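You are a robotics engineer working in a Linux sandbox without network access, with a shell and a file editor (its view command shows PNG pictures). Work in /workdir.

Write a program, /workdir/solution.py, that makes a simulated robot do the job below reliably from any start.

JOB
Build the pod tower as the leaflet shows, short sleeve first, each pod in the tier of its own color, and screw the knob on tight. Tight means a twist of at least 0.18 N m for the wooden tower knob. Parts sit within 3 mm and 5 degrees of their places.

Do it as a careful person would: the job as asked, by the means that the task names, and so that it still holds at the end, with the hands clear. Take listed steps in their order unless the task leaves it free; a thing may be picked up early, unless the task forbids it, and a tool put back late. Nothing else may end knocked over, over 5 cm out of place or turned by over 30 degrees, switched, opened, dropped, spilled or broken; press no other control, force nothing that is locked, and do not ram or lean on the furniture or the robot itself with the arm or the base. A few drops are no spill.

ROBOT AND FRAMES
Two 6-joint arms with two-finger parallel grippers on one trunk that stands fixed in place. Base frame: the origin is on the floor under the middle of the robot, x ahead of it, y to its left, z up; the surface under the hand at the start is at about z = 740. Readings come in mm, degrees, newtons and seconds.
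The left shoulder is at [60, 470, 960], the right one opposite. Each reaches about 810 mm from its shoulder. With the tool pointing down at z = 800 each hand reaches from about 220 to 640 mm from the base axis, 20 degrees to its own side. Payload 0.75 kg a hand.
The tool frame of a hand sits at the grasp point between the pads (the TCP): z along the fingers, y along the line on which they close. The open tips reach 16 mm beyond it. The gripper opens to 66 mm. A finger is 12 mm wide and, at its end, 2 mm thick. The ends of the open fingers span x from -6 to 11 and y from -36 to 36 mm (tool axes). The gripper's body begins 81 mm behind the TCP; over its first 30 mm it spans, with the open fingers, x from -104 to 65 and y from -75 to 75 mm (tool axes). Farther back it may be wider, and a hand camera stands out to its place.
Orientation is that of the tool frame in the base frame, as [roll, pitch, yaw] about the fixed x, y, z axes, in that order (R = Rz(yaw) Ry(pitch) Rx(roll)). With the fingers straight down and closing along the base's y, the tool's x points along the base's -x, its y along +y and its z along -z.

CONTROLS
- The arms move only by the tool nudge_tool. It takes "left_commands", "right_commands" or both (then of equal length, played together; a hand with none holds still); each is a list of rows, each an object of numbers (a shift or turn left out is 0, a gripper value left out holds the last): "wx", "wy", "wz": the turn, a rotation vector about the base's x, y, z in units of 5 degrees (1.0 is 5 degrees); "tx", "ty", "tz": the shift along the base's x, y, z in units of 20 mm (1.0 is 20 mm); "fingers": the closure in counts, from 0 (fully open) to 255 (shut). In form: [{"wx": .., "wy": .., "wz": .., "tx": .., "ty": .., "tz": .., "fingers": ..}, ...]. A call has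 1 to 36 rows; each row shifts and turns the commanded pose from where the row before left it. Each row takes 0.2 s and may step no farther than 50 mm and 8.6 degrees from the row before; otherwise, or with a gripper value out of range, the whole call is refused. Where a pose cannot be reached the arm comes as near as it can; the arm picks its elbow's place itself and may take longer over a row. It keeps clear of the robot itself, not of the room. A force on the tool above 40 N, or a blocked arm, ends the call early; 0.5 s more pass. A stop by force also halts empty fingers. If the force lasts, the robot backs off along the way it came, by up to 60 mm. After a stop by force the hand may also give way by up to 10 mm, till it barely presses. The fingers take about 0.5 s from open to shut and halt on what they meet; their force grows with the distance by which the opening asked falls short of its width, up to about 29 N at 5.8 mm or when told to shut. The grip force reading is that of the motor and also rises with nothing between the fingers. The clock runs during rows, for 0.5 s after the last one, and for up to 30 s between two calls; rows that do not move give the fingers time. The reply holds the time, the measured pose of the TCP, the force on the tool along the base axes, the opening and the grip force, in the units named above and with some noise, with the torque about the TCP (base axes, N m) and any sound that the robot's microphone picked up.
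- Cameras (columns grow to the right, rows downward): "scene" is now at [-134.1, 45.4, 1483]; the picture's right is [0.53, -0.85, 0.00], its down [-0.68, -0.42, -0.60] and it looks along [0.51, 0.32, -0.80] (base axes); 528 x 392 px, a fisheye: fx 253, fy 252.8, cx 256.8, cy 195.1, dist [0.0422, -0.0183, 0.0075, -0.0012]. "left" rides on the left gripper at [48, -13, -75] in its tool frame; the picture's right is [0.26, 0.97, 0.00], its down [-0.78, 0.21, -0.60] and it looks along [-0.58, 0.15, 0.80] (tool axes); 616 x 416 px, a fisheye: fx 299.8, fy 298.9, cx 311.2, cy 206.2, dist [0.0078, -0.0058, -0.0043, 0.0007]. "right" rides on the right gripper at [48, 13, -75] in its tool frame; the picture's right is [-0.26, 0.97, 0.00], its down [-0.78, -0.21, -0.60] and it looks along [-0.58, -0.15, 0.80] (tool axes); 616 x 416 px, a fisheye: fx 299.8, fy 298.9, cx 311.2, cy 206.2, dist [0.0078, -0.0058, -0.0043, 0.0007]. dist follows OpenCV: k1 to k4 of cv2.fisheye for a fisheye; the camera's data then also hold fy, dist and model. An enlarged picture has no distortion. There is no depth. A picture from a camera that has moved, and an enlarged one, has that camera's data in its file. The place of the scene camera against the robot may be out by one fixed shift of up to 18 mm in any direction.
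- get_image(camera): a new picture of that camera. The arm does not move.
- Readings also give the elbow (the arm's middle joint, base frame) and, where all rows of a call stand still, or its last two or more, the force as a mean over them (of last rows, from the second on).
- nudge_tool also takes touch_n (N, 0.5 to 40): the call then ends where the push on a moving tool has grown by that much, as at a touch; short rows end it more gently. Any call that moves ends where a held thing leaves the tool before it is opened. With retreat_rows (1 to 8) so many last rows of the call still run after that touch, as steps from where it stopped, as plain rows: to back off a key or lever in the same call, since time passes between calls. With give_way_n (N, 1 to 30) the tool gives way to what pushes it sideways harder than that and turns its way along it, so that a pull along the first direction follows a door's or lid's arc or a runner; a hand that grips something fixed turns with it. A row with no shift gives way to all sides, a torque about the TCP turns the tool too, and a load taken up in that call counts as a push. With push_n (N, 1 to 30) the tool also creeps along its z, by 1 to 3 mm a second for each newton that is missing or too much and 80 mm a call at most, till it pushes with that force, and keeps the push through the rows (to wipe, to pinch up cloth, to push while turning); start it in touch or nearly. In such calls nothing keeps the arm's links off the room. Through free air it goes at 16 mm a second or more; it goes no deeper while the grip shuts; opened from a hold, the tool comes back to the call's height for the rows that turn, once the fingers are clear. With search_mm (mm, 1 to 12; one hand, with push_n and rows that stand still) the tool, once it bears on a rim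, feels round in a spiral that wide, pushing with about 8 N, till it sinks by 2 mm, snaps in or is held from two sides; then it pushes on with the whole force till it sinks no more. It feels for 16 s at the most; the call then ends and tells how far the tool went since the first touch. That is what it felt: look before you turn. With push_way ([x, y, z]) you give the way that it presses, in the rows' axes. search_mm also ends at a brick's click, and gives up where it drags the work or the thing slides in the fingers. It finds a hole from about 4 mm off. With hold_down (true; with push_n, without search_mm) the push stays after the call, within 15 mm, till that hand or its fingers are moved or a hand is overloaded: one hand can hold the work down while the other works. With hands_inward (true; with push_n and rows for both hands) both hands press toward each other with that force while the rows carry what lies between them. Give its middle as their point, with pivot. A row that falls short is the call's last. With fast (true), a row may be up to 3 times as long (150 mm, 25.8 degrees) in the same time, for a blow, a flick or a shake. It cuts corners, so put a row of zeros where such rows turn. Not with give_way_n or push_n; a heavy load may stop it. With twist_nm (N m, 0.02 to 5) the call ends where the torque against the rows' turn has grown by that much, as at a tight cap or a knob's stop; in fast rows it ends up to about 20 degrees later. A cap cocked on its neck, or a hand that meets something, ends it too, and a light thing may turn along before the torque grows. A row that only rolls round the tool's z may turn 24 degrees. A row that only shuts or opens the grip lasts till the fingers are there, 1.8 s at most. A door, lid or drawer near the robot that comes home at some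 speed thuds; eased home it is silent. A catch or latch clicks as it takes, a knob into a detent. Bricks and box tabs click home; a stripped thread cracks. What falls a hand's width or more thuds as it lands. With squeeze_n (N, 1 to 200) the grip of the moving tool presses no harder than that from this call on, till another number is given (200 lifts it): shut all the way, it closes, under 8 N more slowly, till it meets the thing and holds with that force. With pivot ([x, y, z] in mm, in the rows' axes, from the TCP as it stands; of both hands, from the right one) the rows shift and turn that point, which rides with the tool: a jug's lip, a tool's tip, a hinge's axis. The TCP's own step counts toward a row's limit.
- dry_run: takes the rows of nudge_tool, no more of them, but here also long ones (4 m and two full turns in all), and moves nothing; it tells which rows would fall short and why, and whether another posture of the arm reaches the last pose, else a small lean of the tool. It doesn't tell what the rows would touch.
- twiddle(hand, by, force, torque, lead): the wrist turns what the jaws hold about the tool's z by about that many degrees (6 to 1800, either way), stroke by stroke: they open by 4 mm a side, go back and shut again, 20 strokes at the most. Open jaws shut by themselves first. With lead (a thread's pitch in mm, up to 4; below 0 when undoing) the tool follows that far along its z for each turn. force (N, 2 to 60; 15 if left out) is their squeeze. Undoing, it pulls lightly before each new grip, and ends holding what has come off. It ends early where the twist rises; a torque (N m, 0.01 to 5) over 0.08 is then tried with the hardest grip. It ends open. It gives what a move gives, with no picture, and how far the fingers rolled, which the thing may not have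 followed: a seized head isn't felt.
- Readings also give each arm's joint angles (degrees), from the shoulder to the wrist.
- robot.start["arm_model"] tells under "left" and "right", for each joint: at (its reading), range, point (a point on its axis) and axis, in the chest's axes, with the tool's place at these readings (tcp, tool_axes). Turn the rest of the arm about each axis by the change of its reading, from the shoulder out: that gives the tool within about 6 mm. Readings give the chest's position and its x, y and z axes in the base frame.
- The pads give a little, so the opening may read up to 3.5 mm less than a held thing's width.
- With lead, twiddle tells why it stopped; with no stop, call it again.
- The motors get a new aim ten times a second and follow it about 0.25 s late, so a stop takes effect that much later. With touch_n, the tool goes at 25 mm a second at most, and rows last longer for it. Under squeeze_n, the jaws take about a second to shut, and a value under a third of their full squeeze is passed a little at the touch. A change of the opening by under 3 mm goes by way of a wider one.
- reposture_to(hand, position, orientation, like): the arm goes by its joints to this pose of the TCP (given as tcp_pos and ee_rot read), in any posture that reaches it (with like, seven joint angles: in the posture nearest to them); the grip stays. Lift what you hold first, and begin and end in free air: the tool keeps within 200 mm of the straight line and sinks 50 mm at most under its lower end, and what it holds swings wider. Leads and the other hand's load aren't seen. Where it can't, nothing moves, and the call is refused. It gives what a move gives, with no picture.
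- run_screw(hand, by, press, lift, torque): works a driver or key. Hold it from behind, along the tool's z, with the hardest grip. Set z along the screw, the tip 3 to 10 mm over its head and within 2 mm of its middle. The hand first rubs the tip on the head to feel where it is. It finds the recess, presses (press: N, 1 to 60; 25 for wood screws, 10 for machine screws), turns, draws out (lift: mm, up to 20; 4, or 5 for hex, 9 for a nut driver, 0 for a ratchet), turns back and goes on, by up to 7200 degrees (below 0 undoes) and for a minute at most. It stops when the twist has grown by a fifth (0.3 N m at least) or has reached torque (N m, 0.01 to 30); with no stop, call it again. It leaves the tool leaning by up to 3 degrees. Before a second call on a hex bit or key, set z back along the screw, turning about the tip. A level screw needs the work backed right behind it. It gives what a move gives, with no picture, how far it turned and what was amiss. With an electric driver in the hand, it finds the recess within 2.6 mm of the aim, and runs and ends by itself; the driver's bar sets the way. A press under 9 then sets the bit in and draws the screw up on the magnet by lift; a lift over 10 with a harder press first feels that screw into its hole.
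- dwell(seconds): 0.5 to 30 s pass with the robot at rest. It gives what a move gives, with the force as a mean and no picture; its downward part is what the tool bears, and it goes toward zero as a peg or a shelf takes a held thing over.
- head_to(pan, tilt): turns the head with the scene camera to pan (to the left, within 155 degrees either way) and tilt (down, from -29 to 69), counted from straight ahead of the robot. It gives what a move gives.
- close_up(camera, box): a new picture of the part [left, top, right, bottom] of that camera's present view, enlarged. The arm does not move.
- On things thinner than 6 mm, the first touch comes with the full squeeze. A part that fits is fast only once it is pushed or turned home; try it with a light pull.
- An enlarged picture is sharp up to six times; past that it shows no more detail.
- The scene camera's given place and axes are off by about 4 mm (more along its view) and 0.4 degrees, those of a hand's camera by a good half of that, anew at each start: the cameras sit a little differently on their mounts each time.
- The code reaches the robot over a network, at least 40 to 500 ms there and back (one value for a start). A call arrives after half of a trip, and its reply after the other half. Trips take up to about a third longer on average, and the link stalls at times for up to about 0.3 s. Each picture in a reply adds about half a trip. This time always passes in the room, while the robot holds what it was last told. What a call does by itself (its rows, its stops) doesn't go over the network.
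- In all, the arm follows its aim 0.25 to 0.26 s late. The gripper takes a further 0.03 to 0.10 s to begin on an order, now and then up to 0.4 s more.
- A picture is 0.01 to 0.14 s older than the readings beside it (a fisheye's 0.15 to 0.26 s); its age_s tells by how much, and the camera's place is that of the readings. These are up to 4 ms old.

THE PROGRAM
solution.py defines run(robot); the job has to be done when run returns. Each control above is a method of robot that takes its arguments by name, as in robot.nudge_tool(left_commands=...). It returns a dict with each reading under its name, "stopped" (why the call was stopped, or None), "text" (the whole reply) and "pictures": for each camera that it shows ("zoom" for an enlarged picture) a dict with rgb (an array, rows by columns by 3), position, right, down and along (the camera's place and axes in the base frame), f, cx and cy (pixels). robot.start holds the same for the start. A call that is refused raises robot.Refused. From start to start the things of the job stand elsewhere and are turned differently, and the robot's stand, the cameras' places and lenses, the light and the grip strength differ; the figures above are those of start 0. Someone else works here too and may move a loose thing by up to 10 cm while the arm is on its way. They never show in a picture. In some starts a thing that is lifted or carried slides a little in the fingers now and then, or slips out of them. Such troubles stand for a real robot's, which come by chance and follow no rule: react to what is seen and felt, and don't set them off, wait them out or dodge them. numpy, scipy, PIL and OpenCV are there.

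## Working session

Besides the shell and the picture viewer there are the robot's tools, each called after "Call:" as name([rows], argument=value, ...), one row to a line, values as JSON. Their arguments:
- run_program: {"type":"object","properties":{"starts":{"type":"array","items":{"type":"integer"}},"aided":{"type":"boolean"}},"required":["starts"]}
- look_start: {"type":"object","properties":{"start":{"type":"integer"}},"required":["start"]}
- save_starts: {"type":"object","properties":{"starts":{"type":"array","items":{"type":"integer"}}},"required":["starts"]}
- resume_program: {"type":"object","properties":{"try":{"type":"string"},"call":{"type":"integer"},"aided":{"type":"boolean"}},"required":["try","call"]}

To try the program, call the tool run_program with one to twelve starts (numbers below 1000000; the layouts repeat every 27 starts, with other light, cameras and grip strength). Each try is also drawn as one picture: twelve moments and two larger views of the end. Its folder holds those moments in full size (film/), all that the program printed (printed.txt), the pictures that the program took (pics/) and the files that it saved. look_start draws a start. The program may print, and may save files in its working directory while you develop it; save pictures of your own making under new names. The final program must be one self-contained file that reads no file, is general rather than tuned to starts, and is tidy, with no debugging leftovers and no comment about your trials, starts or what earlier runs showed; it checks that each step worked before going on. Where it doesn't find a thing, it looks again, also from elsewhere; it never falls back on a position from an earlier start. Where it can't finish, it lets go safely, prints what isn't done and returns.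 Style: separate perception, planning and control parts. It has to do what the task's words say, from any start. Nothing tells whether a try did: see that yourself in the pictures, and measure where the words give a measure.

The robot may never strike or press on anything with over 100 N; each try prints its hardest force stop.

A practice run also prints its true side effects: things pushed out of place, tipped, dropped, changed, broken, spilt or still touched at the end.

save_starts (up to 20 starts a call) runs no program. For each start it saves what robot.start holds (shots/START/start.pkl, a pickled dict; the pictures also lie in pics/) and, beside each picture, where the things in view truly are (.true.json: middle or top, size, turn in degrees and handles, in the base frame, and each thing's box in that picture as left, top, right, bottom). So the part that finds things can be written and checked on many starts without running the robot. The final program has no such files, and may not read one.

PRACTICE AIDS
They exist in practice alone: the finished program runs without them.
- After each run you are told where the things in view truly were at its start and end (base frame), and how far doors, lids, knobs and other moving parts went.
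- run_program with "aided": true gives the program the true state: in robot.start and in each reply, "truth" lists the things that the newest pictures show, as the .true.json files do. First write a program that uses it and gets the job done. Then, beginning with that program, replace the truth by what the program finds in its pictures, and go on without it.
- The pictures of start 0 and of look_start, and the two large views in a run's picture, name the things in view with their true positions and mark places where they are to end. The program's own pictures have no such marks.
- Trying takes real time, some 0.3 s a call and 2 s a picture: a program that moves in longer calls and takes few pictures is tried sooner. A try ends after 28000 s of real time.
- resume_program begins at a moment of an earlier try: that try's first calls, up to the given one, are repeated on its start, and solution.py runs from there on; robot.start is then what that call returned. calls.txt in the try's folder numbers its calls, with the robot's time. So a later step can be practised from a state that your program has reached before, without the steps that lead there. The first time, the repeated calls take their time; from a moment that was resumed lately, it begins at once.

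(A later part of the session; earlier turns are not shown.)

```bash
cd /workdir && cat dev/src/00_head* dev/src/10_geometry* dev/src/20_parts*
```

```text
"""Builds the pod tower: short sleeve, red tier, red pods, long sleeve, green tier,
green pods, ferrule and knob, on the post of the foot.

Lengths are in mm and angles in degrees, in the robot's base frame, unless noted.
"""
import copy
import itertools
from collections import Counter
from contextlib import suppress
from dataclasses import dataclass, replace

import cv2
import numpy as np
from scipy.optimize import least_squares, linear_sum_assignment
from scipy.spatial import ConvexHull
from scipy.spatial.transform import Rotation


# ======================================================================================
# Geometry: poses, cameras and the arms' kinematics
# ======================================================================================

HANDS = ("left", "right")
SIDE = {"left": 1.0, "right": -1.0}
SHOULDER = {hand: np.array([60.0, 470.0 * SIDE[hand], 960.0]) for hand in HANDS}
UPPER_ARM = np.array([59.6, 0.0, 300.0])
FOREARM = 300.0
WRIST_TO_TCP = 199.7
FLANGE_TO_TOOL = np.array([[0.0, 0, 1], [0, 1, 0], [-1, 0, 0]])
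TOOL_DOWN = np.diag([-1.0, 1, -1])
TABLE = 740.0
FULL_OPENING = 66.0
UP = np.array([0.0, 0, 1])


def rx(degrees):
    c, s = np.cos(np.radians(degrees)), np.sin(np.radians(degrees))
    return np.array([[1, 0, 0], [0, c, -s], [0, s, c]])


def ry(degrees):
    c, s = np.cos(np.radians(degrees)), np.sin(np.radians(degrees))
    return np.array([[c, 0, s], [0, 1, 0], [-s, 0, c]])


def rz(degrees):
    c, s = np.cos(np.radians(degrees)), np.sin(np.radians(degrees))
    return np.array([[c, -s, 0], [s, c, 0], [0, 0, 1]])


def turn(vector):
    """The rotation matrix of a rotation vector in degrees."""
    return cv2.Rodrigues(np.radians(np.asarray(vector, float)))[0]


def turn_of(matrix):
    """The rotation vector, in degrees, of a rotation matrix."""
    return Rotation.from_matrix(matrix).as_rotvec(degrees=True)


def norm(v):
    return np.linalg.norm(v, axis=-1)


def unit(v):
    return v / (norm(v)[..., None] + 1e-12)


def heading(v):
    return np.degrees(np.arctan2(v[1], v[0]))


def angle_between(a, b):
    return np.degrees(np.arccos(np.clip(unit(a) @ unit(b), -1, 1)))


def wrap(angle, period=360.0):
    return (angle + period / 2) % period - period / 2


def ring(radius, z=0.0, count=32):
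    a = np.linspace(0, 2 * np.pi, count, endpoint=False)
    return np.stack([radius * np.cos(a), radius * np.sin(a), np.full(count, float(z))], 1)


class Pose:
    """A rigid placement, or a stack of them: position p and axes R (as columns)."""

    def __init__(self, p=(0, 0, 0), R=None):
        self.p = np.array(p, float)
        self.R = np.eye(3) if R is None else np.array(R, float)

    @staticmethod
    def stack(poses):
        return Pose([pose.p for pose in poses], [pose.R for pose in poses])

    def __getitem__(self, index):
        return Pose(self.p[index], self.R[index])

    def __matmul__(self, other):
        return Pose(self.p + (self.R @ other.p[..., None])[..., 0], self.R @ other.R)

    def inv(self):
        return Pose(-self.R.T @ self.p, self.R.T)

    def to_world(self, points):
        return np.asarray(points, float) @ self.R.T + self.p

    def to_local(self, points):
        return (np.asarray(points, float) - self.p) @ self.R

    def shifted(self, by):
        return Pose(self.p + by, self.R)

    def toward(self, other, share):
        return Pose(self.p + share * (other.p - self.p),
                    turn(share * turn_of(other.R @ self.R.T)) @ self.R)

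    @property
    def yaw(self):
        return heading(self.R[:, 0])

    @property
    def lean(self):
        return angle_between(self.R[:, 2], UP)


def tool_axes(azimuth, tilt, roll=0.0):
    """Fingers down, then leaning their tips by tilt toward the azimuth."""
    return rz(azimuth) @ ry(-tilt) @ TOOL_DOWN @ rz(roll)


class Camera:
    """A picture with its lens and the pose from which it was taken."""

    def __init__(self, picture):
        axes = np.array([picture["right"], picture["down"], picture["along"]], float).T
        u, _, v = np.linalg.svd(axes)
        self.told = self.pose = Pose(picture["position"], u @ v)
        self.focal = np.array([picture["f"], picture.get("fy", picture["f"])], float)
        self.centre = np.array([picture["cx"], picture["cy"]], float)
        self.dist = picture.get("dist")
        self.rgb = picture["rgb"]
        self.size = np.array(self.rgb.shape[1::-1])

    def at(self, pose):
        moved = copy.copy(self)
        moved.pose = pose
        return moved

    def _spread(self, angle):
        return 1 + sum(k * angle ** (2 * i + 2) for i, k in enumerate(self.dist))

    def pixel_of(self, local):
        if self.dist is None:
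            flat = local[..., :2] / np.maximum(local[..., 2:], 1e-3)
        else:
            r = norm(local[..., :2]) + 1e-9
            angle = np.arctan2(r, local[..., 2])
            flat = local[..., :2] * (angle * self._spread(angle) / r)[..., None]
        return flat * self.focal + self.centre

    def project(self, points):
        return self.pixel_of(self.pose.to_local(points))

    def ray(self, pixels):
        flat = (np.asarray(pixels, float) - self.centre) / self.focal
        if self.dist is not None:
            r = norm(flat) + 1e-9
            angle = r
            for _ in range(6):
                angle = r / self._spread(angle)
            local = np.concatenate([flat * (np.sin(angle) / r)[..., None], np.cos(angle)[..., None]], -1)
        else:
            local = unit(np.concatenate([flat, np.ones_like(flat[..., :1])], -1))
        return local @ self.pose.R.T

    def on_level(self, pixels, z):
        ray = self.ray(pixels)
        return self.pose.p + ray * ((z - self.pose.p[2]) / ray[..., 2])[..., None]

    def shows(self, pixels, margin=0):
        return np.all((pixels >= margin) & (pixels <= self.size - 1 - margin), axis=-1)


def arm_points(hand, q):
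    """Elbow, wrist and tool pose of the nominal arm at six joint angles."""
    s = -SIDE[hand]
    R = rz(s * q[0]) @ ry(q[1])
    elbow = SHOULDER[hand] + R @ UPPER_ARM
    R = R @ ry(q[2] - 90)
    wrist = elbow + FOREARM * R[:, 0]
    R = R @ rx(s * q[3]) @ ry(q[4]) @ rx(s * q[5])
    return elbow, wrist, Pose(wrist + WRIST_TO_TCP * R[:, 0], R @ FLANGE_TO_TOOL)


def forward(hand, q):
    return arm_points(hand, q)[2]


def inverse(hand, tool):
    """Joint angles of the nominal arm, elbow up and wrist bent down; NaN out of reach."""
    s = -SIDE[hand]
    wrist = tool.p - WRIST_TO_TCP * tool.R[..., 2] - SHOULDER[hand]
    x, y, z = np.moveaxis(wrist, -1, 0)
    upper = norm(UPPER_ARM)
    span = np.where((norm(wrist) > 100) & (norm(wrist) < upper + FOREARM), norm(wrist), np.nan)
    azimuth, slope = np.arctan2(y, x), np.arctan2(np.hypot(x, y), z)
    rising = slope - np.arccos((span ** 2 + upper ** 2 - FOREARM ** 2) / (2 * span * upper))
    falling = slope + np.arccos((span ** 2 + FOREARM ** 2 - upper ** 2) / (2 * span * FOREARM))
    shoulder = rising - np.arctan2(UPPER_ARM[0], UPPER_ARM[2])
    along = np.stack([np.sin(falling) * np.cos(azimuth), np.sin(falling) * np.sin(azimuth), np.cos(falling)], -1)
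    across = np.stack([-np.sin(azimuth), np.cos(azimuth), 0 * azimuth], -1)
    m = np.stack([along, across, np.cross(along, across)], -2) @ tool.R @ FLANGE_TO_TOOL.T
    return np.degrees(np.stack([s * azimuth, shoulder, falling - shoulder, s * np.arctan2(m[..., 1, 0], -m[..., 2, 0]),
                                np.arccos(np.clip(m[..., 0, 0], -1, 1)), s * np.arctan2(m[..., 0, 1], m[..., 0, 2])], -1))


HAND_CAMERA = {
    "left": Pose([48.0, -12.46, -75.45], turn(np.degrees([-0.5444, -0.4187, 1.2652]))),
    "right": Pose([48.0, 12.46, -75.45], turn(np.degrees([-0.4482, -0.5833, 1.7599]))),
}


class ArmModel:
    """Where a hand and its camera truly are, given the joint readings."""

    # Spread of the joints' zeros, the base's shift and lean, the camera's shift and turn.
    SPREAD = np.array([2, 1, 1, 4, 3, 4] + [5, 5, 4] + [0.4, 0.4] + [3, 3, 3] + [0.3, 0.3, 0.3])

    def __init__(self, hand, errors=None):
        errors = np.zeros(len(self.SPREAD)) if errors is None else np.asarray(errors, float)
        self.hand = hand
        self.zeros = errors[:6]
        lean = turn([errors[9], errors[10], 0])
        self.base = Pose(SHOULDER[hand] + errors[6:9] - lean @ SHOULDER[hand], lean)
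        mount = HAND_CAMERA[hand]
        self.mount = Pose(mount.p + errors[11:14], turn(errors[14:17]) @ mount.R)

    def tool(self, q):
        return self.base @ forward(self.hand, q + self.zeros)

    def joints(self, tool):
        return inverse(self.hand, self.base.inv() @ tool) - self.zeros

    def readings(self, camera):
        """The joint readings at which a picture of the hand's camera was taken."""
        return inverse(self.hand, camera.told @ HAND_CAMERA[self.hand].inv())

    def locate(self, camera):
        return camera.at(self.tool(self.readings(camera)) @ self.mount)


# ======================================================================================
# Shapes of the parts and of the gripper
# ======================================================================================


def rounded_square(half, corner, z, count=48):
    """Points round a square with rounded corners."""
    along = np.linspace(-1, 1, count // 4 - 2) * (half - corner)
    arc = np.radians([30, 60])
    side = np.r_[np.stack([np.full_like(along, half), along], 1),
                 half - corner + corner * np.stack([np.cos(arc), np.sin(arc)], 1)]
    side = np.c_[side, np.full(len(side), float(z))]
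    return np.concatenate([side @ rz(a).T for a in (0, 90, 180, 270)])


def lattice(*axes):
    """All points with coordinates from the given lists."""
    return np.array(list(itertools.product(*axes)), float)


class Solid:
    """A convex body, given by its corners."""

    def __init__(self, corners):
        self.corners = np.asarray(corners, float)
        self.planes = np.unique(ConvexHull(self.corners).equations.round(5), axis=0)

    def hides(self, points, eye, margin):
        """Which of the points the body, grown by the margin, hides from the eye."""
        outside = points @ self.planes[:, :3].T + self.planes[:, 3] - margin
        rate = (eye - points) @ self.planes[:, :3].T
        share = -outside / np.where(abs(rate) < 1e-9, 1e-9, rate)
        enter = np.where(rate < 0, share, 0).max(1)
        leave = np.where(rate >= 0, share, 1).min(1)
        return np.maximum(enter, 0) < leave


class Shape:
    """A part's body and the edges that show in pictures; its origin is the middle of its underside.

    The fingers take it at the height pinch, where it is width wide; aim tells how exactly it has to
    meet the stud. A square part looks the same every 90 degrees, a two-way part also upside down.
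    """

    def __init__(self, paint, height, radius, pinch=0.0, width=0.0, aim=0.5, square=False, two_way=False):
        self.paint, self.height, self.radius, self.aim = paint, height, radius, aim
        self.pinch, self.width, self.square, self.two_way = pinch, width, square, two_way
        self.solids, self.cones, self.curves, self.spots = [], [], [], {}

    def loop(self, points):
        self.curves.append((points, unit(np.roll(points, -1, 0) - np.roll(points, 1, 0))))
        return self

    def rim(self, radius, z, centre=(0, 0), count=32):
        return self.loop(ring(radius, z, min(count, int(4 * radius))) + [*centre, 0])

    def cone(self, r0, z0, r1, z1, lower=True, upper=True):
        self.solids.append(Solid(np.r_[ring(r0, z0, 20), ring(r1, z1, 20)]))
        self.cones.append((r0, z0, r1, z1))
        for radius, z, sharp in ((r0, z0, lower), (r1, z1, upper)):
            if sharp:
                self.rim(radius, z)
        return self

    def slab(self, half, corner, z0, z1, count=48):
        self.solids.append(Solid(np.r_[rounded_square(half, corner, z0, 16), rounded_square(half, corner, z1, 16)]))
        return self.loop(rounded_square(half, corner, z0, count)).loop(rounded_square(half, corner, z1, count))

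    def post(self, half, z0, z1):
        self.solids.append(Solid(lattice((-half, half), (-half, half), (z0, z1))))
        for x, y in lattice((-half, half), (-half, half)):
            self.curves.append((np.linspace([x, y, z0 + 2], [x, y, z1 - 2], 16), np.tile(UP, (16, 1))))
        return self

    def showing(self, paint, *points):
        """Names points of the surface that bear the paint."""
        self.spots[paint] = np.concatenate(points)
        return self

    @property
    def corners(self):
        return np.concatenate([solid.corners for solid in self.solids])

    @property
    def cloud(self):
        """Points all through the body."""
        outline, middle = np.concatenate([points[::2] for points, _ in self.curves]), self.height / 2 * UP
        return np.concatenate([outline * [share, share, 1] for share in (1, 0.7, 0.4, 0.1)] + [[middle]])

    def hides(self, points, eye, margin):
        return np.any([solid.hides(points, eye, margin) for solid in self.solids], axis=0)

    def edges(self, eye):
        """Points of the edges and outlines that an eye sees, with their directions."""
        curves = list(self.curves)
        for r0, z0, r1, z1 in self.cones:
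            cosine = (r0 - (r0 - r1) / (z1 - z0) * (eye[2] - z0)) / max(norm(eye[:2]), 1e-6)
            shares = np.linspace(0, 1, min(int(z1 - z0) // 2, 14) + 2)[1:-1, None]
            for sign in (1, -1) if abs(cosine) < 1 else ():
                out = rz(heading(eye) + sign * np.degrees(np.arccos(cosine)))[:, 0]
                low, high = r0 * out + z0 * UP, r1 * out + z1 * UP
                curves.append((low + shares * (high - low), np.tile(unit(high - low), (len(shares), 1))))
        points, tangents = (np.concatenate(column) for column in zip(*curves))
        seen = ~self.hides(points, eye, -0.4)
        return points[seen], tangents[seen]

    def flips(self):
        """The turns, end over end, after which it looks the same."""
        return [Pose(), Pose([0, 0, self.height], ry(180))][:1 + self.two_way]

    def rests(self):
        """The ways in which it can lie on a level, with its middle over the origin; upright first."""
        rests = [Pose()]
        if not self.square:
            outline = np.unique([(side * r, z) for r0, z0, r1, z1 in self.cones
                                 for r, z in ((r0, z0), (r1, z1)) for side in (1, -1)], axis=0)
            hull = ConvexHull(outline)
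            for ends, (out, up, offset) in zip(hull.simplices, hull.equations):
                wide = norm(outline[ends[0]] - outline[ends[1]]) > 6
                if wide and (out > 0.01 or (up > 0.99 and not self.two_way)):
                    axes = ry(90 + np.degrees(np.arctan2(up, out)))
                    rests.append(Pose([-axes[0, 2] * self.height / 2, 0, -offset], axes))
        return rests


HOLES = 34.0 * np.array([[1, 1], [-1, 1], [-1, -1], [1, -1]])
FOOT_PLATE, TIER_PLATE, POD_BODY, POST_TOP = 14.0, 5.0, 28.0, 169.0


def sleeve_shape(length):
    shape = Shape("steel", length, 10.5, length - 13, 21, aim=1.2, two_way=True)
    shape.cone(10.5, 0.2, 10.5, length - 0.2).rim(6.9, length - 0.4).rim(6.9, 0.4)
    shape.showing("steel", ring(10.5, 6, 10), ring(10.5, length - 6, 10))
    return shape.showing("dark", ring(3, 0, 8), ring(3, length, 8))


def tier_shape(paint):
    shape = Shape(paint, 24, 82, 16.5, 19, aim=0.6, square=True).slab(61, 12, 0, TIER_PLATE, 64)
    shape.slab(9.4, 4, TIER_PLATE, 24, 24).loop(rounded_square(5, 0.5, 24, 20))
    for hole in HOLES:
        shape.rim(20.3, TIER_PLATE, hole, 20)
    bar = lattice(np.linspace(-54, 54, 9), (-6, 6), [TIER_PLATE])
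    return shape.showing(paint, bar, bar @ rz(90))


def pod_shape(paint):
    shape = Shape(paint, 44, 23, 38.5, 46).cone(15.4, 0, 19.7, POD_BODY, upper=False).cone(22.8, POD_BODY, 22.8, 44)
    shape.showing(paint, ring(17, 44, 12), ring(22.8, 36, 10), ring(17.6, 14, 10), ring(9, 0, 6))
    return shape.rim(11.6, 44).showing("pale", ring(8.5, 44, 10))


SHAPES = {
    "foot": Shape("dark", POST_TOP, 87, 75, 9, square=True).slab(61.8, 4, 0.7, FOOT_PLATE - 0.7, 80)
    .post(4.45, FOOT_PLATE, 138).cone(2.85, 143, 2.85, POST_TOP - 0.6, lower=False)
    .showing("dark", rounded_square(52, 4, FOOT_PLATE, 32)),
    "red tier": tier_shape("red"),
    "green tier": tier_shape("green"),
    "red pod": pod_shape("red"),
    "green pod": pod_shape("green"),
    "knob": Shape("wood", 34, 17, 23.5, 34).cone(11, 0, 11, 18, upper=False).cone(17, 18, 17, 29)
    .cone(17, 29, 12, 34, lower=False).showing("wood", ring(8, 34, 10), ring(14.5, 31.5, 10), ring(14, 18, 10)),
    "ferrule": Shape("brass", 12, 14, 6, 28, two_way=True).cone(14, 0, 14, 12).rim(3.6, 11.6).rim(3.6, 0.4)
    .showing("brass", ring(9.5, 12, 12), ring(9.5, 0, 12)),
    "long sleeve": sleeve_shape(54),
    "short sleeve": sleeve_shape(28),
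}


def leaflet_steps():
    """The leaflet's steps: a kind of part, the kind that bears it, and its seats in the bearer's frame."""
    steps, level = [], FOOT_PLATE
    for kind in ("short sleeve", "red tier", "long sleeve", "green tier", "ferrule", "knob"):
        steps.append((kind, "foot", [Pose([0, 0, level])]))
        if kind.endswith("tier"):
            steps.append((kind.replace("tier", "pod"), kind, [Pose([*hole, TIER_PLATE - POD_BODY]) for hole in HOLES]))
        level += SHAPES[kind].height
    return steps


STEPS = leaflet_steps()
ALL_KINDS = ["foot"] + [kind for kind, _, seats in STEPS for _ in seats]


class Part:
    """One thing of the job and where it is thought to be."""

    def __init__(self, kind, pose, shape=None):
        self.kind, self.pose = kind, pose
        self.shape = shape or SHAPES[kind]

    def at(self, pose):
        return Part(self.kind, pose, self.shape)

    def moved(self, motion):
        return self.at(motion @ self.pose)

    @property
    def middle(self):
        return self.pose.to_world([0, 0, self.shape.height / 2])

    @property
    def corners(self):
        return self.pose.to_world(self.shape.corners)

    def hides(self, points, eye, margin):
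        return self.shape.hides(self.pose.to_local(points), self.pose.to_local(eye), margin)


def held_endwise(load):
    """Whether a part, given in a tool's frame, has its two ends against the jaws."""
    return abs(load.pose.R[1, 2]) > 0.7


def held_width(load):
    return load.shape.height if held_endwise(load) else load.shape.width


# Cuts through a finger: where along the tool's z, from and to along its x, from and to out from the opening.
FINGER = np.array([[16, -4, 8, 0.5, 2.5], [-40, -18, 20, 6, 20], [-52, -25, 32, 7.5, 25], [-78, -25, 34, 9, 38]])
PADS = np.array([2.0, 0, 8])  # where in the tool's frame a part is pinched
TIPS = np.array([0.5, 0, 11.5])  # and where, if the reach is short


def fingers_at(tool, opening):
    """The two fingers, as a thing that may hide others."""
    shape = Shape("dark", 0, 110)
    for side in (1, -1):
        cuts = [lattice(cut[1:3], side * (opening / 2 + cut[3:]), cut[:1]) for cut in FINGER]
        shape.solids += [Solid(np.concatenate(cuts[:2])), Solid(np.concatenate(cuts[1:]))]
    return Part("fingers", tool, shape)


def finger_points():
    """Points on the outside of the shut fingers."""
    points = []
    for z in np.arange(16, -79, -5.0):
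        x0, x1, inner, outer = (np.interp(-z, -FINGER[:, 0], column) for column in FINGER.T[1:])
        points.append(lattice(np.linspace(x0, x1, int(x1 - x0) // 8 + 2), (-outer, -inner, inner, outer), [z]))
    return np.concatenate(points)


def body_points():
    """Points on the gripper's rail, motor, two cameras and wrist."""
    boxes = (((-24, 30), (-75, 75), (-106, -78)), ((-42, 18), (-20, 20), (-133, -85)),
             ((-114, -42), (-21, 21), (-130, -90)), ((30, 67), (-26, 26), (-110, -72)),
             ((-32, 32), (-32, 32), (-235, -110)))
    points = []
    for box in boxes:
        inside = lattice(*(np.linspace(low, high, (high - low) // 13 + 2) for low, high in box))
        points.append(inside[(inside[..., None] == box).any((1, 2))])
    return np.concatenate(points)


FINGER_POINTS, BODY_POINTS = finger_points(), body_points()
```

```bash
cd /workdir && cat dev/v8.py && (timeout 1500 python dev/v8.py 3 $(seq 0 26) > /tmp/v8.out 2>&1 &) ; cat dev/src/60_arm.py dev/src/70_build.py | head -330
```

```text
# offline planning rehearsal on saved surveys, with the Builder's own decisions; args: seed starts..
exec(open('/workdir/dev/dl.py').read())
class FakeArm:
    load=None
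    def __init__(s,h,rng): s.hand=h; s.model=ArmModel(h)
def desc(p): 
    t=p.part.pose@p.grip; return '%s%s%d'%(''.join(w[0] for w in p.part.kind.split()),p.placing.hand[0].upper(),180-t.lean+.5)+('(c%.0f)'%p.cost if p.cost>4.5 else '')+('>%d,%d'%tuple(p.placing.goal.p[:2]) if p.placing.seat.on=='table' else '')+('/lean%d'%p.placing.goal.lean if 5<p.placing.goal.lean<175 else '')
class Fake(Builder):
    def __init__(s,w,rng):
        s.arms={h:FakeArm(h,rng) for h in HANDS}; s.site=None; s.sought=set(); s.setbacks=0; s.straightenings=0; s.rng=rng; s.txt=[]; s.believe(w); s.moves=0
    def move(s,p,what):
        if p is None: raise Stuck(what)
        s.moves+=1
        w=s.world.without(p.part)
        if s.rng and (s.moves==1 or s.rng.random()<0.06):
            for _ in range(50):
                rests=p.part.shape.rests(); rest=rests[s.rng.integers(len(rests))] if s.moves>1 or p.part.kind=='knob' else Pose()
                a=p.part.pose.p if s.moves==1 else p.part.pose.p+s.rng.random()*(p.placing.goal.p-p.part.pose.p)
                q=p.part.at(Pose([*(a[:2]+75*rz(s.rng.random()*360)[:2,0]),TABLE],rz(s.rng.random()*360))@rest)
                taken=np.any([~w.table,w.clutter>0,*(footprint(x.corners) for x in w.parts)],axis=0)
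                if look_up(distance_to(taken),q.corners).min()>4: s.txt.append('[%s to %d,%d lean %d]'%(q.kind,*q.middle[:2],q.pose.lean)); return s.believe(replace(w,loose=w.loose+[q]))
        q=Part(p.part.kind,p.placing.seat.pose); s.txt.append(desc(p))
        s.believe(replace(w,loose=w.loose+[q]) if p.placing.seat.on=='table' else replace(w,tower=w.tower+[q]))
    def drag(s,site):
        pose=site.pose if not s.rng else Pose(site.pose.p+[*s.rng.normal(0,4,2),0],rz(site.pose.yaw+s.rng.normal(0,2)))
        s.txt.append('drag%s>%d,%d'%(site.hand[0].upper(),*pose.p[:2])); s.believe(replace(s.world,tower=[s.world.foot.at(pose)]))
    def seek(s,k): raise Stuck('missing '+k)
def world_of(s):
    f='/tmp/w%d.pkl'%s
    if not os.path.exists(f):
        out=pickle.load(open(glob.glob(f'/workdir/runs/02[018]_start{s}/survey.pkl')[0],'rb'))
        w=first_world(View(mosaic([Camera(p) for p,t in out])))
        for p in list(w.loose):
            t=min(out[0][1],key=lambda t:norm((p.middle-t['centre'])[:2]))
            if NM.get(t['name'])!=p.kind: print('  (%s taken for %s)'%(t['name'],p.kind)); w=w.without(p)
        for t in out[0][1]:
            k=NM.get(t['name'])
            if k and k in w.missing() and all(norm((p.middle-t['centre'])[:2])>35 for p in w.parts): print('  (not seen: %s)'%k); w.loose.append(Part(k,Pose([*t['centre'][:2],TABLE])))
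        pickle.dump(plain(w),open(f,'wb'))
    return ld(f)
if __name__=='__main__':
  seed=int(sys.argv[1])
  for s in map(int,sys.argv[2:]):
    b=Fake(world_of(s),np.random.default_rng(seed*100+s) if seed else None); t0=time.time(); res='ok'
    try:
        for i in range(45):
            if len(b.world.tower)==15: break
            b.next_step()
        else: res='LOOP'
    except Stuck as e: res='STUCK %s'%e
    if res!='ok': pickle.dump(plain(b.world),open('/tmp/bad_%d_%d.pkl'%(seed,s),'wb'))
    print(s,res,'%d moves %.0fs'%(b.moves,time.time()-t0),' '.join(t for t in b.txt if '>' in t or '[' in t or '(' in t),flush=True)

# ======================================================================================
# Control: moving the soft arms
# ======================================================================================

TOUCH = 12.0  # N


def eased(seconds):
    """Shares of the way at the end of each row, for a soft start and stop."""
    count = max(1, int(np.ceil(seconds / 0.2)))
    if count < 3:
        return np.arange(1, count + 1) / count
    steps = np.r_[0.3, 0.7, np.ones(count - 1), 0.7, 0.3, 0.1]
    return np.cumsum(steps) / steps.sum()


class Arm:
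    """Drives one arm along joint paths, making up for the lag that weight and friction cause."""

    def __init__(self, robot, hand):
        self.robot, self.hand = robot, hand
        self.model = ArmModel(hand)
        self.slack = np.zeros(6)  # how far the joints' aims lie from where they would rest without friction
        self.load = None  # the held part, in the tool's frame
        self.note(robot.start)

    def note(self, reply):
        self.reply = reply
        axes = Rotation.from_euler("xyz", reply[self.hand + "_ee_rot"], degrees=True).as_matrix()
        told = np.delete(reply[self.hand + "_joint angles"], 2)
        solved = inverse(self.hand, Pose(reply[self.hand + "_tcp_pos"], axes))
        self.q = solved if abs(solved - told).max() < 1 else told
        self.opening = reply[self.hand + "_grip_width"]
        self.twist = reply[self.hand + "_ft_torque"][2]

    @property
    def tool(self):
        return self.model.tool(self.q)

    def sag(self, q):
        """How far the joints' aims lie above the readings under the arm's own weight."""
        elbow, wrist, tool = arm_points(self.hand, q)
        out = rz(-SIDE[self.hand] * q[0])[:, 0]
        hand = wrist + 0.4 * (tool.p - wrist)
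        levers = np.array([wrist - SHOULDER[self.hand], hand - elbow]) @ out / 1000
        return np.array([0, -2.6 * levers[0], -1.5 * levers[1], 0, 0, 0])

    def play(self, q):
        """How far a moving joint lags behind its aim; the shoulder's friction grows with its load."""
        return np.array([0.12, max(0.3, -0.55 * self.sag(q)[1]), 0.33, 0.07, 0.07, 0.0])

    def rows_along(self, path):
        """Rows that take the readings through the path, and the joints' aims and slack after them."""
        aim = self.q + self.sag(self.q) + self.slack
        pose, before, rows = forward(self.hand, aim), self.q, []
        slack = np.clip(self.slack, -self.play(self.q), self.play(self.q))
        for q in path:
            moving = abs(q - before) > 0.04
            slack = np.where(moving, self.play(q) * np.sign(q - before), slack)
            aim = q + self.sag(q) + slack
            ahead = forward(self.hand, aim)
            shift, spin = ahead.p - pose.p, turn_of(ahead.R @ pose.R.T)
            parts = int(max(norm(shift) / 48, norm(spin) / 8.2)) + 1
            values = np.r_[shift / 20, spin / 5] / parts
            rows += [dict(zip(("tx", "ty", "tz", "wx", "wy", "wz"), values.tolist())) for _ in range(parts)]
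            before, pose = np.where(moving, q, before), ahead
        return rows, aim, slack

    def follow(self, path, rest=0, contact=False, **options):
        """Runs along a joint path; tells whether it got through without a stop."""
        if not np.isfinite(path).all():
            return False
        rows, aim, slack = self.rows_along(path)
        rows += [{"tx": 0.0} for _ in range(rest)]
        before = self.q
        for begin in range(0, len(rows), 36):
            self.note(self.robot.nudge_tool(**{self.hand + "_commands": rows[begin:begin + 36]}, **options))
            if self.reply["stopped"] or any("out of reach" in key for key in self.reply):
                self.slack = np.zeros(6)
                return False
        self.slack = aim - self.q - self.sag(self.q)
        if not contact:
            dragged = (abs(self.q - before) > 0.12) & ((self.q - before) * slack > 0)
            self.slack = np.where(dragged, slack, np.clip(self.slack, -self.play(self.q), self.play(self.q)))
        return True

    def swing(self, corners, speed=200.0):
        """Goes through a list of joint angles along straight lines in joint space."""
        path = []
        for a, b in zip([self.q, *corners], corners):
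            places = np.array([forward(self.hand, q).p for q in np.linspace(a, b, 7)])
            seconds = max(norm(np.diff(places, axis=0)).sum() / speed, abs(b - a).max() / (0.18 * speed))
            path += [a + share * (b - a) for share in eased(seconds) if seconds > 0]
        return self.follow(path, rest=1)

    def line(self, goal, speed=80.0, **options):
        """Takes the tool along a straight line to a true pose."""
        start = self.tool
        seconds = max(norm(goal.p - start.p) / speed, norm(turn_of(goal.R @ start.R.T)) / (0.25 * speed))
        return self.follow([self.model.joints(start.toward(goal, share)) for share in eased(seconds)], **options)

    def haul(self, goal):
        """Drags something heavy to a pose, leading the soft joints by as much as they have fallen short."""
        lead = np.zeros(6)
        for _ in range(4):
            start = self.tool
            shares = eased(max(norm(goal.p - start.p) / 40, 1.0))
            path = [self.model.joints(start.toward(goal, share)) + min(row / 4, 1) * lead for row, share in enumerate(shares, 1)]
            if not self.follow(path, contact=True) or norm(goal.p - self.tool.p) < 8:
                break
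            lead = np.clip(lead + 0.9 * (self.model.joints(goal) - self.q), -8, 8)

    def miss(self, goal, point):
        """The way from a point of the tool to where it is with the tool at the goal."""
        return goal.to_world(point) - self.tool.to_world(point)

    def steer(self, miss, point, drop=0.0):
        """Lowers the wrist, and takes a point of the tool sideways by the wrist's own joints, which stick least."""
        wrist = self.tool.to_world([0, 0, -WRIST_TO_TCP])
        swing = np.degrees(0.9 * np.cross(UP, miss) / (self.tool.to_world(point) - wrist)[2])
        return self.follow([self.model.joints(nudge(Pose(wrist), [0, 0, -drop, *swing]) @ self.tool)])

    def settle(self, goal, point, tolerance):
        """Corrects the pose until the readings put that point of the tool at the goal, or at least near it."""
        for _ in range(9):
            miss, crooked = self.miss(goal, point), norm(turn_of(goal.R @ self.tool.R.T))
            roughly = norm(miss[:2]) < 3 and abs(miss[2]) < 1.7 and crooked < 1.8
            if roughly and norm(miss[:2]) < tolerance:
                return True
            if not (self.steer(miss, point) if roughly else self.line(goal, 25)):
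                return False
        miss, crooked = self.miss(goal, point), norm(turn_of(goal.R @ self.tool.R.T))
        return norm(miss[:2]) < tolerance + 2 and abs(miss[2]) < 3.2 and crooked < 4

    def glide(self, goal, point, tolerance, steps=10):
        """Brings a point of the tool down to the goal in short steps, so that no big joint has to turn back."""
        for step in range(steps + 1):
            miss = self.miss(goal, point)
            if norm(miss[:2]) < tolerance * (1 + step / steps) and miss[2] > -1:
                return True
            if step == steps or norm(miss[:2]) > 7 or not self.steer(miss, point, np.clip(-miss[2], 0, 3)):
                break
        return False

    def lower(self, goal, allowance):
        """Goes down gently to a pose, or till it meets something; tells whether it got to within the allowance."""
        for beyond in (0, 4, 7):
            free = self.line(goal.shifted(-beyond * UP), 25, contact=True, touch_n=TOUCH)
            if self.tool.p[2] - goal.p[2] < allowance:
                return True
            if not free:
                break
        return False

    def relax(self):
        """Stops pushing against whatever the hand touches."""
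        self.follow([self.q])

    def fingers(self, opening):
        count = float(np.clip(255 * (1 - opening / FULL_OPENING), 0, 255))
        self.note(self.robot.nudge_tool(**{self.hand + "_commands": [{"fingers": count}]}))

# ======================================================================================
# Control: the steps of the job
# ======================================================================================

PARK = {hand: inverse(hand, Pose([280, 540 * SIDE[hand], 1080], TOOL_DOWN)) for hand in HANDS}
TIGHT = 0.3  # N m at the wrist, beyond its own friction
MOST_SKEW = 2.5  # how far a full tier may be turned against the foot


class Setback(Exception):
    """A step didn't work; the robot may look and try again."""


class Stuck(Exception):
    """The job can't be finished."""


def lower_end(load, tool):
    """The middle of a held part's lower face, in the tool's frame."""
    ends = load.pose.to_world([[0, 0, 0], [0, 0, load.shape.height]])
    return ends[tool.to_world(ends)[:, 2].argmin()]


def holding(arm, goal, height=0.0):
    """The tool's pose that holds the arm's load at a height over the goal."""
    return goal.shifted(height * UP) @ arm.load.pose.inv()


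class Builder:
    def __init__(self, robot):
        self.arms = {hand: Arm(robot, hand) for hand in HANDS}
        self.eyes = Eyes(robot)
        self.world = self.planner = self.site = None
        self.margin = 50.0  # the room that is kept when travelling
        self.setbacks = 0  # since the tower last grew
        self.sought = set()  # the missing kinds that have been searched for
        self.surveyed = None  # the last mosaic and the world that it showed
        self.change = 0  # marks the pixels of the mosaic at which a missing part may have come to lie
        self.straightenings = 0
        self.tight = False

    def believe(self, world):
        self.world = world
        self.planner = Planner(world, {hand: arm.model for hand, arm in self.arms.items()}, self.setbacks)

    @property
    def loads(self):
        return [arm.load for arm in self.arms.values() if arm.load]

    # ---- Moving -----------------------------------------------------------------------

    def require(self, arm, worked, what):
        """Raises a setback if the hand has lost its load or a move didn't work."""
        if arm.load and arm.opening < held_width(arm.load) - 7:
            load, arm.load = arm.load, None
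            arm.fingers(just_open(held_width(load)))
            raise Setback(f"the {load.kind} slipped out of the fingers")
        if not worked:
            raise Setback(f"could not {what}")

    def travel(self, arm, q):
        self.require(arm, np.isfinite(q).all(), "reach the next pose")
        corners = self.planner.route(arm.hand, arm.q, q, arm.opening, arm.load, self.margin)
        self.require(arm, arm.swing(corners), "move freely")

    def park(self, but=None):
        for arm in self.arms.values():
            for _ in range(3):
                if arm.hand != but and abs(arm.q - PARK[arm.hand]).max() > 5:
                    with suppress(Setback):
                        self.travel(arm, PARK[arm.hand])

    # ---- Looking ----------------------------------------------------------------------

    def set_up(self):
        """Clears the view, finds the parts and learns the arms' errors."""
        for hand, arm in self.arms.items():
            arm.swing([raised(hand, arm.q, 1080), PARK[hand]])
        self.eyes.face_table()
        self.believe(first_world(self.eyes.scene()))
        pods = [part for part in self.world.loose if part.kind.endswith("pod")]
        if len(pods) < 4:
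            raise Stuck("too few pods are in view")
        calibration = Calibration(self.eyes.scene(anew=False).camera, pods)
        shots = [(arm, camera) for arm in self.arms.values() for camera in self.calibrate(arm, calibration, pods)]
        self.eyes.correction, self.margin = calibration.unpack(calibration.values)[1], 25.0
        view = self.eyes.scene()
        self.believe(first_world(view, [arm.model.locate(camera) for arm, camera in shots]))
        self.surveyed = view, self.world

    def calibrate(self, arm, calibration, pods):
        """Looks at the pods from varied postures; gives the pictures that were of use."""
        region = distance_to(np.any([footprint(pod.corners) for pod in pods], axis=0)) < 70
        postures = varied_lookouts(self.planner, arm.hand, self.eyes.lenses[arm.hand], calibration.lids)
        cameras = []
        for q in itertools.islice(postures, 14):
            with suppress(Setback):
                self.travel(arm, q)
                view = self.eyes.hand(arm)
                seen = find_parts(view, [pod.kind for pod in pods], region, spread=(8, 8, 8, 2, 2, 5))
                cameras += [view.camera] * calibration.add(arm.hand, view.camera, seen)
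                for hand, model in calibration.unpack(calibration.values)[0].items():
                    self.arms[hand].model = model
            if len(cameras) == 7:
                break
        self.believe(self.world)
        self.park()
        if len(cameras) < 4:
            raise Stuck(f"the {arm.hand} hand's camera doesn't find the pods")
        return cameras

    def survey(self):
        """Clears the view and brings the world up to date, checking what was put on the tower last."""
        self.park()
        view = self.eyes.scene()
        world = updated_world(view, self.surveyed[0], self.world, self.loads)
        if len(world.tower) > len(self.world.tower):
            self.setbacks = 0
        self.sought &= set(world.missing())
        earlier, self.surveyed = self.surveyed, (view, world)
        self.change = np.maximum(self.change, unexplained_change(earlier, self.surveyed))
        if not self.setbacks and not world.missing():
            self.change[:] = 0
        self.believe(world)

    def look_round(self, points, odds, count, focus=None):
        """Gives what the hands' cameras see of the points from so many places."""
        for hand, q in itertools.islice(searching_lookouts(self.planner, self.eyes.lenses, points, odds), count):
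            self.park(but=hand)
            self.arms[hand].fingers(FULL_OPENING)
            self.travel(self.arms[hand], q)
            yield self.eyes.hand(self.arms[hand], focus)

    def inspect(self, kind, pixel):
        """Looks from close by for a part, lying in whatever way, behind a pixel of the mosaic; tells if it's there."""
        scene, shape = self.surveyed[0], SHAPES[kind]
        places = self.planner.room.perches(scene.camera, pixel, shape)
        around = np.concatenate([ring(shape.radius + 35, count=8) + place for place in places])
        views = [scene, *self.look_round(places, np.ones(len(places)), 3, around)]
        part, match = find_stray([view.behind(self.world.parts) for view in views], kind, places)
        if match > GOOD_MATCH:
            self.believe(self.world.found(part))
        return match > GOOD_MATCH

    def seek(self, kind):
        """Searches with the hands' cameras, first where the scene camera saw a change or can't see at all."""
        wanting = self.world.missing().count(kind)
        if any(self.inspect(kind, pixel) for pixel in suspect_pixels(self.surveyed[0], self.change, SHAPES[kind])[:3]):
            return
        scene, points, table = self.surveyed[0], level_points(10 * CELL), self.world.table[::10, ::10]
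        hidden = sample(scene.covered_by(self.world.parts).astype(np.float32), scene.camera.project(points)) > 0.5
        odds = 0.05 + hidden + (distance_to(self.world.clutter > 0) < 20)[::10, ::10]
        for view in self.look_round(points[table], odds[table], 10):
            self.believe(search_table(view, self.world, self.loads, self.world.table, BY_HAND))
            if self.world.missing().count(kind) < wanting:
                return
        raise Setback(f"could not find the {kind}")

    def check_load(self, arm, also=np.zeros((0, 3))):
        """Measures how the part lies in the fingers; gives the view, which also shows the given points."""
        load = arm.load.moved(arm.tool)
        view = self.eyes.hand(arm, np.r_[load.corners, also] if load.shape.radius < 20 else None)
        load, match = sight_load(view, arm.tool, arm.load)
        self.require(arm, match > FAIR_MATCH, f"make out the {load.kind} in the fingers")
        arm.load = load
        return view.behind([load.moved(arm.tool)])
```

```bash
cd /workdir && cat dev/src/60_arm.py dev/src/70_build.py | tail -n +331
```

```text
    def take_aim(self, arm, placing):
        """Hovers over the seat and measures the load and the tower; gives the goal as the hand's camera sees it."""
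        seat, views = placing.seat, []
        hover = holding(arm, placing.goal, seat.entry)
        if seat.on == "table":
            self.travel(arm, arm.model.joints(hover))
            self.check_load(arm)
            return placing.goal
        top = np.r_[ring(30, 0), ring(30, -50)] + self.world.tip
        for peek in self.planner.peeks(arm.hand, hover, arm.load, self.eyes.lenses[arm.hand]) * (seat.on != "tier"):
            self.travel(arm, arm.model.joints(peek))
            views.append(self.eyes.hand(arm, top).behind([arm.load.moved(arm.tool)]))
        self.travel(arm, arm.model.joints(hover))
        views.append(self.check_load(arm, top))
        motion, match = sight_tower([view.behind(self.world.loose) for view in views], self.world, seat.bearer)
        self.require(arm, match > FAIR_MATCH, "find the tower where it was")
        return motion @ placing.goal

    # ---- Handling ---------------------------------------------------------------------

    def close_on(self, arm, part, grip):
        """Looks at a part from close by, moves in and grips it; gives the part as it was seen."""
        width = held_width(part.at(grip.inv()))
        arm.fingers(wide_open(width))
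        self.travel(arm, arm.model.joints(backed_off(part.pose @ grip)))
        seen, match = sight_part(self.eyes.hand(arm).behind(self.world.without(part).parts), part)
        if match < FAIR_MATCH:
            if part in self.world.loose:
                self.change = np.maximum(self.change, self.surveyed[0].covered_by([part]) / 2)
                self.believe(replace(self.world.without(part), strangers=self.world.strangers | footprint(part.corners)))
            raise Setback(f"the {part.kind} is no longer where it was")
        tool = seen.pose @ grip
        reached = arm.line(tool.toward(backed_off(tool), 0.12), 60) and arm.settle(tool, PADS, 1.0)
        if reached:
            arm.fingers(0)
        if not reached or not -7 < arm.opening - width < 2 + 4 * part.shape.square:
            self.let_go(arm, backed_off(arm.tool), width)
            raise Setback(f"could not grip the {part.kind}")
        return seen

    def let_go(self, arm, retreat, width=None):
        """Opens the fingers a little wider than the load, or than the given width, and withdraws."""
        arm.relax()
        arm.fingers(just_open(width or held_width(arm.load)))
        arm.load = None
        arm.line(retreat)

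    def pick(self, plan):
        arm, tip = self.arms[plan.placing.hand], self.world.tip
        seen = self.close_on(arm, plan.part, plan.grip)
        self.believe(self.world.without(plan.part))
        arm.load = seen.moved(arm.tool.inv())
        arm.load.pose.p[1] -= arm.load.middle[1]
        if norm((seen.middle - tip)[:2]) > seen.shape.radius:
            self.require(arm, arm.line(arm.tool.shifted(LIFT * UP)), f"lift the {seen.kind}")
            return
        eased_off = Pose(seen.pose.p, rz(seen.pose.yaw)) if seen.pose.lean < 8 else seen.pose
        clear = holding(arm, eased_off, tip[2] + HOVER - seen.corners[:, 2].min())
        if not (arm.line(holding(arm, eased_off, 4), 25, contact=True) and arm.line(clear, 50, contact=True)):
            self.let_go(arm, clear)
            raise Setback(f"could not draw the {seen.kind} off the post")

    def place(self, placing):
        """Takes the held part to its seat and leaves it there."""
        arm, seat = self.arms[placing.hand], placing.seat
        part, planned = Part(arm.load.kind, seat.pose), arm.load.pose
        goal = self.take_aim(arm, placing)
        release = self.planner.release_for(arm.hand, arm.load, placing)
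        swing = angle_between(arm.load.pose.R[:, 2], planned.R[:, 2])
        self.require(arm, release is not None and swing < 25, f"seat the {part.kind} as it now lies in the fingers")
        hover = holding(arm, goal, seat.entry)
        try:
            if seat.on == "table":
                self.set_down(arm, goal, release)
            elif seat.on == "tier":
                self.sink_pod(arm, goal, release, self.world.skew(seat.bearer))
            else:
                self.thread(arm, goal, seat.entry - HOVER)
                if seat.on == "post":
                    self.slide_down(arm, holding(arm, goal, release))
                else:
                    self.catch_thread(arm, goal.shifted((seat.entry - HOVER) * UP).p)
        except Setback:
            arm.line(arm.tool.shifted((hover.p[2] - arm.tool.p[2]) * UP), 50, contact=True)
            raise
        if seat.on == "thread":
            self.turn_knob(arm, arm.load.moved(arm.tool))
        else:
            self.let_go(arm, arm.tool.shifted((hover.p[2] - arm.tool.p[2]) * UP))
        self.believe(replace(self.world, loose=self.world.loose + [part]) if seat.on == "table"
                     else replace(self.world, unsure=[part]))

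    def set_down(self, arm, goal, release):
        lined_up = arm.settle(holding(arm, goal, release + 20), arm.load.middle, 2.5)
        self.require(arm, lined_up and arm.lower(holding(arm, goal, release - 1), 2.5), f"set the {arm.load.kind} down")

    def sink_pod(self, arm, goal, release, skew):
        """Lowers a pod into its hole, drawing a tier that is turned against the foot straight with it."""
        middle = arm.load.middle
        self.require(arm, arm.settle(holding(arm, goal, POD_BODY + 8), middle, 1.5), "line up the pod")
        straight = nudge(self.world.foot.pose, [0, 0, 0, 0, 0, -np.clip(1.2 * skew, -6, 6)])
        low = holding(arm, Pose(straight.to_world(goal.p), goal.R), release)
        self.require(arm, arm.lower(low.shifted(6 * UP), 5), "lower the pod into its hole")
        arm.glide(low, middle, 0.6, steps=4)
        self.require(arm, arm.tool.p[2] < low.p[2] + 8, "lower the pod into its hole")

    def thread(self, arm, goal, tip):
        """Slips the held part's hole over the stud, whose tip is that high over the goal."""
        load, hole = arm.load, lower_end(arm.load, arm.tool)
        lined_up = arm.line(holding(arm, goal, tip + 11), 25) and arm.glide(holding(arm, goal, tip + 3), hole, load.shape.aim)
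        self.require(arm, lined_up, f"line up the {load.kind}")
        way = arm.miss(holding(arm, goal, tip - (5 if load.kind == "knob" else 9)), hole)[2]
        self.require(arm, arm.lower(arm.tool.shifted(way * UP), 4.5), f"get the {load.kind} over the stud")
        self.check_load(arm)
        self.require(arm, norm(lower_end(arm.load, arm.tool) - hole) < 4, f"get the {load.kind} over the stud")

    def slide_down(self, arm, low):
        """Takes a threaded part down the post, easing it back and a little aside where it binds."""
        for aside in [np.zeros(3), *ring(1.0, count=4)]:
            if arm.lower(low.shifted(aside), 6):
                return
            self.require(arm, arm.line(arm.tool.shifted(5 * UP), 25, contact=True), f"free the {arm.load.kind}")
        self.require(arm, False, f"slide the {arm.load.kind} down the post")

    def drag(self, site):
        """Slides the foot to the site by its post."""
        arm, foot = self.arms[site.hand], self.world.foot
        self.close_on(arm, foot, foot.pose.inv() @ site.tool)
        start = arm.tool
        arm.haul(start.shifted(site.pose.p - foot.pose.p + UP))
        moved = (arm.tool.p - start.p) * [1, 1, 0]
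        arm.relax()
        arm.fingers(wide_open(foot.shape.width))
        arm.line(backed_off(arm.tool))
        self.believe(replace(self.world, tower=[part.moved(Pose(moved)) for part in self.world.tower]))

    # ---- The knob ---------------------------------------------------------------------

    def stroke(self, arm, axis):
        """Turns the gripped knob as far as the wrist goes; tells whether it turned freely all the way."""
        start, angle = arm.tool, STROKE + arm.q[5] * SIDE[arm.hand]
        shares = np.linspace(0, 1, int(abs(angle) / 8) + 2)[1:]
        path = [arm.model.joints(nudge(Pose(axis), [0, 0, -3 - s, 0, 0, -angle * s]) @ start) for s in shares]
        return arm.follow(path, contact=True, twist_nm=0.2)

    def catch_thread(self, arm, tip):
        """Gives the knob its first turn, and checks that the stud has drawn it in."""
        self.stroke(arm, tip)
        self.check_load(arm)
        self.require(arm, arm.load.moved(arm.tool).pose.p[2] < tip[2] - 4, "catch the thread with the knob")

    def tighten(self, arm, friction):
        """Leans on the knob by degrees; tells whether the twist has grown to tight."""
        for lead in (3, 4, 5, 5.5, 6, 6, 6.5, 6.5, 7, 7, 7, 7):
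            if arm.q[5] * SIDE[arm.hand] < -STROKE - 5:
                break
            arm.follow([arm.q - [0, 0, 0, 0, 0, lead * SIDE[arm.hand]]], rest=2, contact=True)
            if arm.twist > TIGHT + friction:
                arm.follow([], rest=2, contact=True)
                if arm.twist > TIGHT + friction - 0.04:
                    return True
        return False

    def turn_knob(self, arm, knob):
        """Screws the knob down, stroke by stroke, until it is tight; starts at it and ends over it."""
        shape, frictions = knob.shape, [0.04]
        for _ in range(16):
            arm.relax()
            arm.fingers(just_open(shape.width) + 3)
            arm.load = None
            arm.swing([np.r_[arm.q[:5], STROKE * SIDE[arm.hand]]], 400)
            knob, match = sight_part(self.eyes.hand(arm), knob.at(Pose(knob.pose.p)))
            grip = Pose(knob.pose.p + (shape.pinch + PADS[2]) * UP, tool_axes(arm.tool.yaw + 180, 0))
            if match < FAIR_MATCH or not arm.settle(grip, PADS, 1.0):
                break
            arm.fingers(0)
            if self.stroke(arm, knob.pose.p):
                frictions.append(arm.twist)
            elif self.tighten(arm, np.clip(np.median(frictions), 0, 0.1)):
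                self.tight = True
                break
        self.let_go(arm, arm.tool.shifted(40 * UP), shape.width)

    def resume_knob(self):
        """Goes back to a knob that is on the stud but not yet tight."""
        knob = self.world.tower[-1]
        self.believe(replace(self.world.without(knob), unsure=[knob]))
        arm = self.arms[HANDS[spans(knob.pose.p).argmin()]]
        over = Pose(knob.pose.p + (knob.shape.pinch + PADS[2] + 40) * UP, TOOL_DOWN)
        arm.fingers(wide_open(knob.shape.width))
        self.travel(arm, np.r_[arm.model.joints(over)[:5], STROKE * SIDE[arm.hand]])
        self.require(arm, arm.line(Pose(over.p - 40 * UP, arm.tool.R), 40), "reach the knob")
        self.turn_knob(arm, knob)

    # ---- The whole job ----------------------------------------------------------------

    def move(self, plan, what):
        if plan is None:
            raise Setback(f"found no way to {what}")
        self.pick(plan)
        self.place(plan.placing)

    def unload(self, arm, to_tower):
        """Places a part that is still in the hand: on the tower if it may and can go there, else on the table."""
        placing = to_tower and self.planner.placing(arm.hand, arm.load, tower_seats(self.world))
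        placing = placing or plan_setting_down(self.planner, arm.hand, arm.load, self.site or present_site(self.world))
        if placing is None:
            raise Stuck(f"found no place to put the {arm.load.kind} down")
        self.place(placing)

    def prepare(self):
        """Takes one step toward a site with all parts within reach of it; tells whether one was needed."""
        self.site = site = choose_site(self.planner)
        if site is None:
            raise Stuck("found no site within reach for the tower")
        if site.blockers:
            plans = (way(self.planner, part, site) for way in (plan_nearing, plan_moving_out) for part in site.blockers)
            self.move(first(plans), "clear the tower's site")
        elif site.hand:
            self.drag(site)
        else:
            plan = first(plan_nearing(self.planner, part, site) for part in self.world.loose
                         if not readiness(self.planner, part, site)(part.pose))
            if plan is None:
                self.site = None
                return False
            self.move(plan, "hand a part over")
        return True

    def straighten(self, tier):
        """Takes a pod out of a tier that is turned against the foot, and draws the tier straight by putting it back."""
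        self.straightenings += 1
        worlds = [replace(self.world.without(pod), loose=[pod, *self.world.loose]) for pod in layer_of(tier, self.world.tower)[1:]]
        plans = [(self.planner.given(world).transfer(world.loose[:1], tower_seats(world)), world) for world in worlds]
        plan, world = min(plans, key=lambda option: option[0].cost if option[0] else np.inf)
        if plan:
            self.believe(world)
            self.move(plan, f"straighten the {tier.kind}")

    def plan_freeing(self, part):
        """A transfer that takes a part off whatever it lies on: to the tower if it is due, else to the table."""
        due = self.site is None and part.kind == self.world.open_seats()[0]
        detours = (way(self.planner, part, self.site or present_site(self.world)) for way in (plan_nearing, plan_moving_out))
        return due and self.planner.transfer([part], tower_seats(self.world)) or first(detours)

    def fetch(self, kind):
        """Brings a part of the kind to the tower, or at least a step nearer to it."""
        if all(part.kind != kind for part in self.world.loose):
            return self.seek(kind)
        parts = [part for part in self.world.loose if part.kind == kind]
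        detours = (way(self.planner, part, present_site(self.world))
                   for way in (plan_nearing, plan_making_room, plan_moving_out) for part in parts)
        return self.move(self.planner.transfer(parts, tower_seats(self.world)) or first(detours), f"move the {kind}")

    def next_step(self):
        """Does the one thing that is needed next."""
        world = self.world
        if not world.tower:
            return self.seek("foot")
        kind, _ = world.open_seats()
        for arm in self.arms.values():
            if arm.load:
                return self.unload(arm, arm.load.kind == kind and self.site is None and self.setbacks % 3)
        if kind is None:
            return self.resume_knob()
        if unsought := set(world.missing()) - self.sought:
            self.sought |= {min(unsought)}
            return self.seek(min(unsought))
        if plan := first(self.plan_freeing(part) for part in world.loose if world.perched(part)):
            return self.move(plan, "take a part off another")
        if len(world.tower) == 1 and self.prepare():
            return None
        top = world.tower[-1]
        if top.kind.endswith("pod") and kind != top.kind and self.straightenings < 4:
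            tier = layer_of(top, world.tower)[0]
            if abs(world.skew(tier)) > MOST_SKEW:
                return self.straighten(tier)
        return self.fetch(kind)

    def build(self):
        self.set_up()
        for _ in range(80):
            if self.tight and self.world.complete:
                return
            try:
                self.next_step()
            except Setback as setback:
                print(f"Setback: {setback}.")
                self.setbacks += 1
                if self.setbacks > 7:
                    raise Stuck(str(setback)) from setback
            self.survey()
        raise Stuck("too many steps were needed")

    def give_up(self):
        """Puts down whatever is held and withdraws; gives the steps that aren't done."""
        if self.world is None:
            return ["all"]
        for arm in self.arms.values():
            for _ in range(3):
                with suppress(Setback, Stuck):
                    if arm.load:
                        self.unload(arm, False)
            if arm.load:
                above = arm.tool
                arm.lower(above.shifted((TABLE - arm.load.moved(above).corners[:, 2].min()) * UP), 2)
                self.let_go(arm, above)
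        self.park()
        placed = Counter(part.kind for part in self.world.tower)
        return [kind for kind, _, seats in STEPS if placed[kind] < len(seats)] + ["screwing the knob down tight"]


def run(robot):
    builder = Builder(robot)
    try:
        builder.build()
        print("The tower is built and the knob is tight.")
    except (Stuck, robot.Refused) as reason:
        print(f"Stopped: {reason}. Not done: {', '.join(builder.give_up())}.")
```

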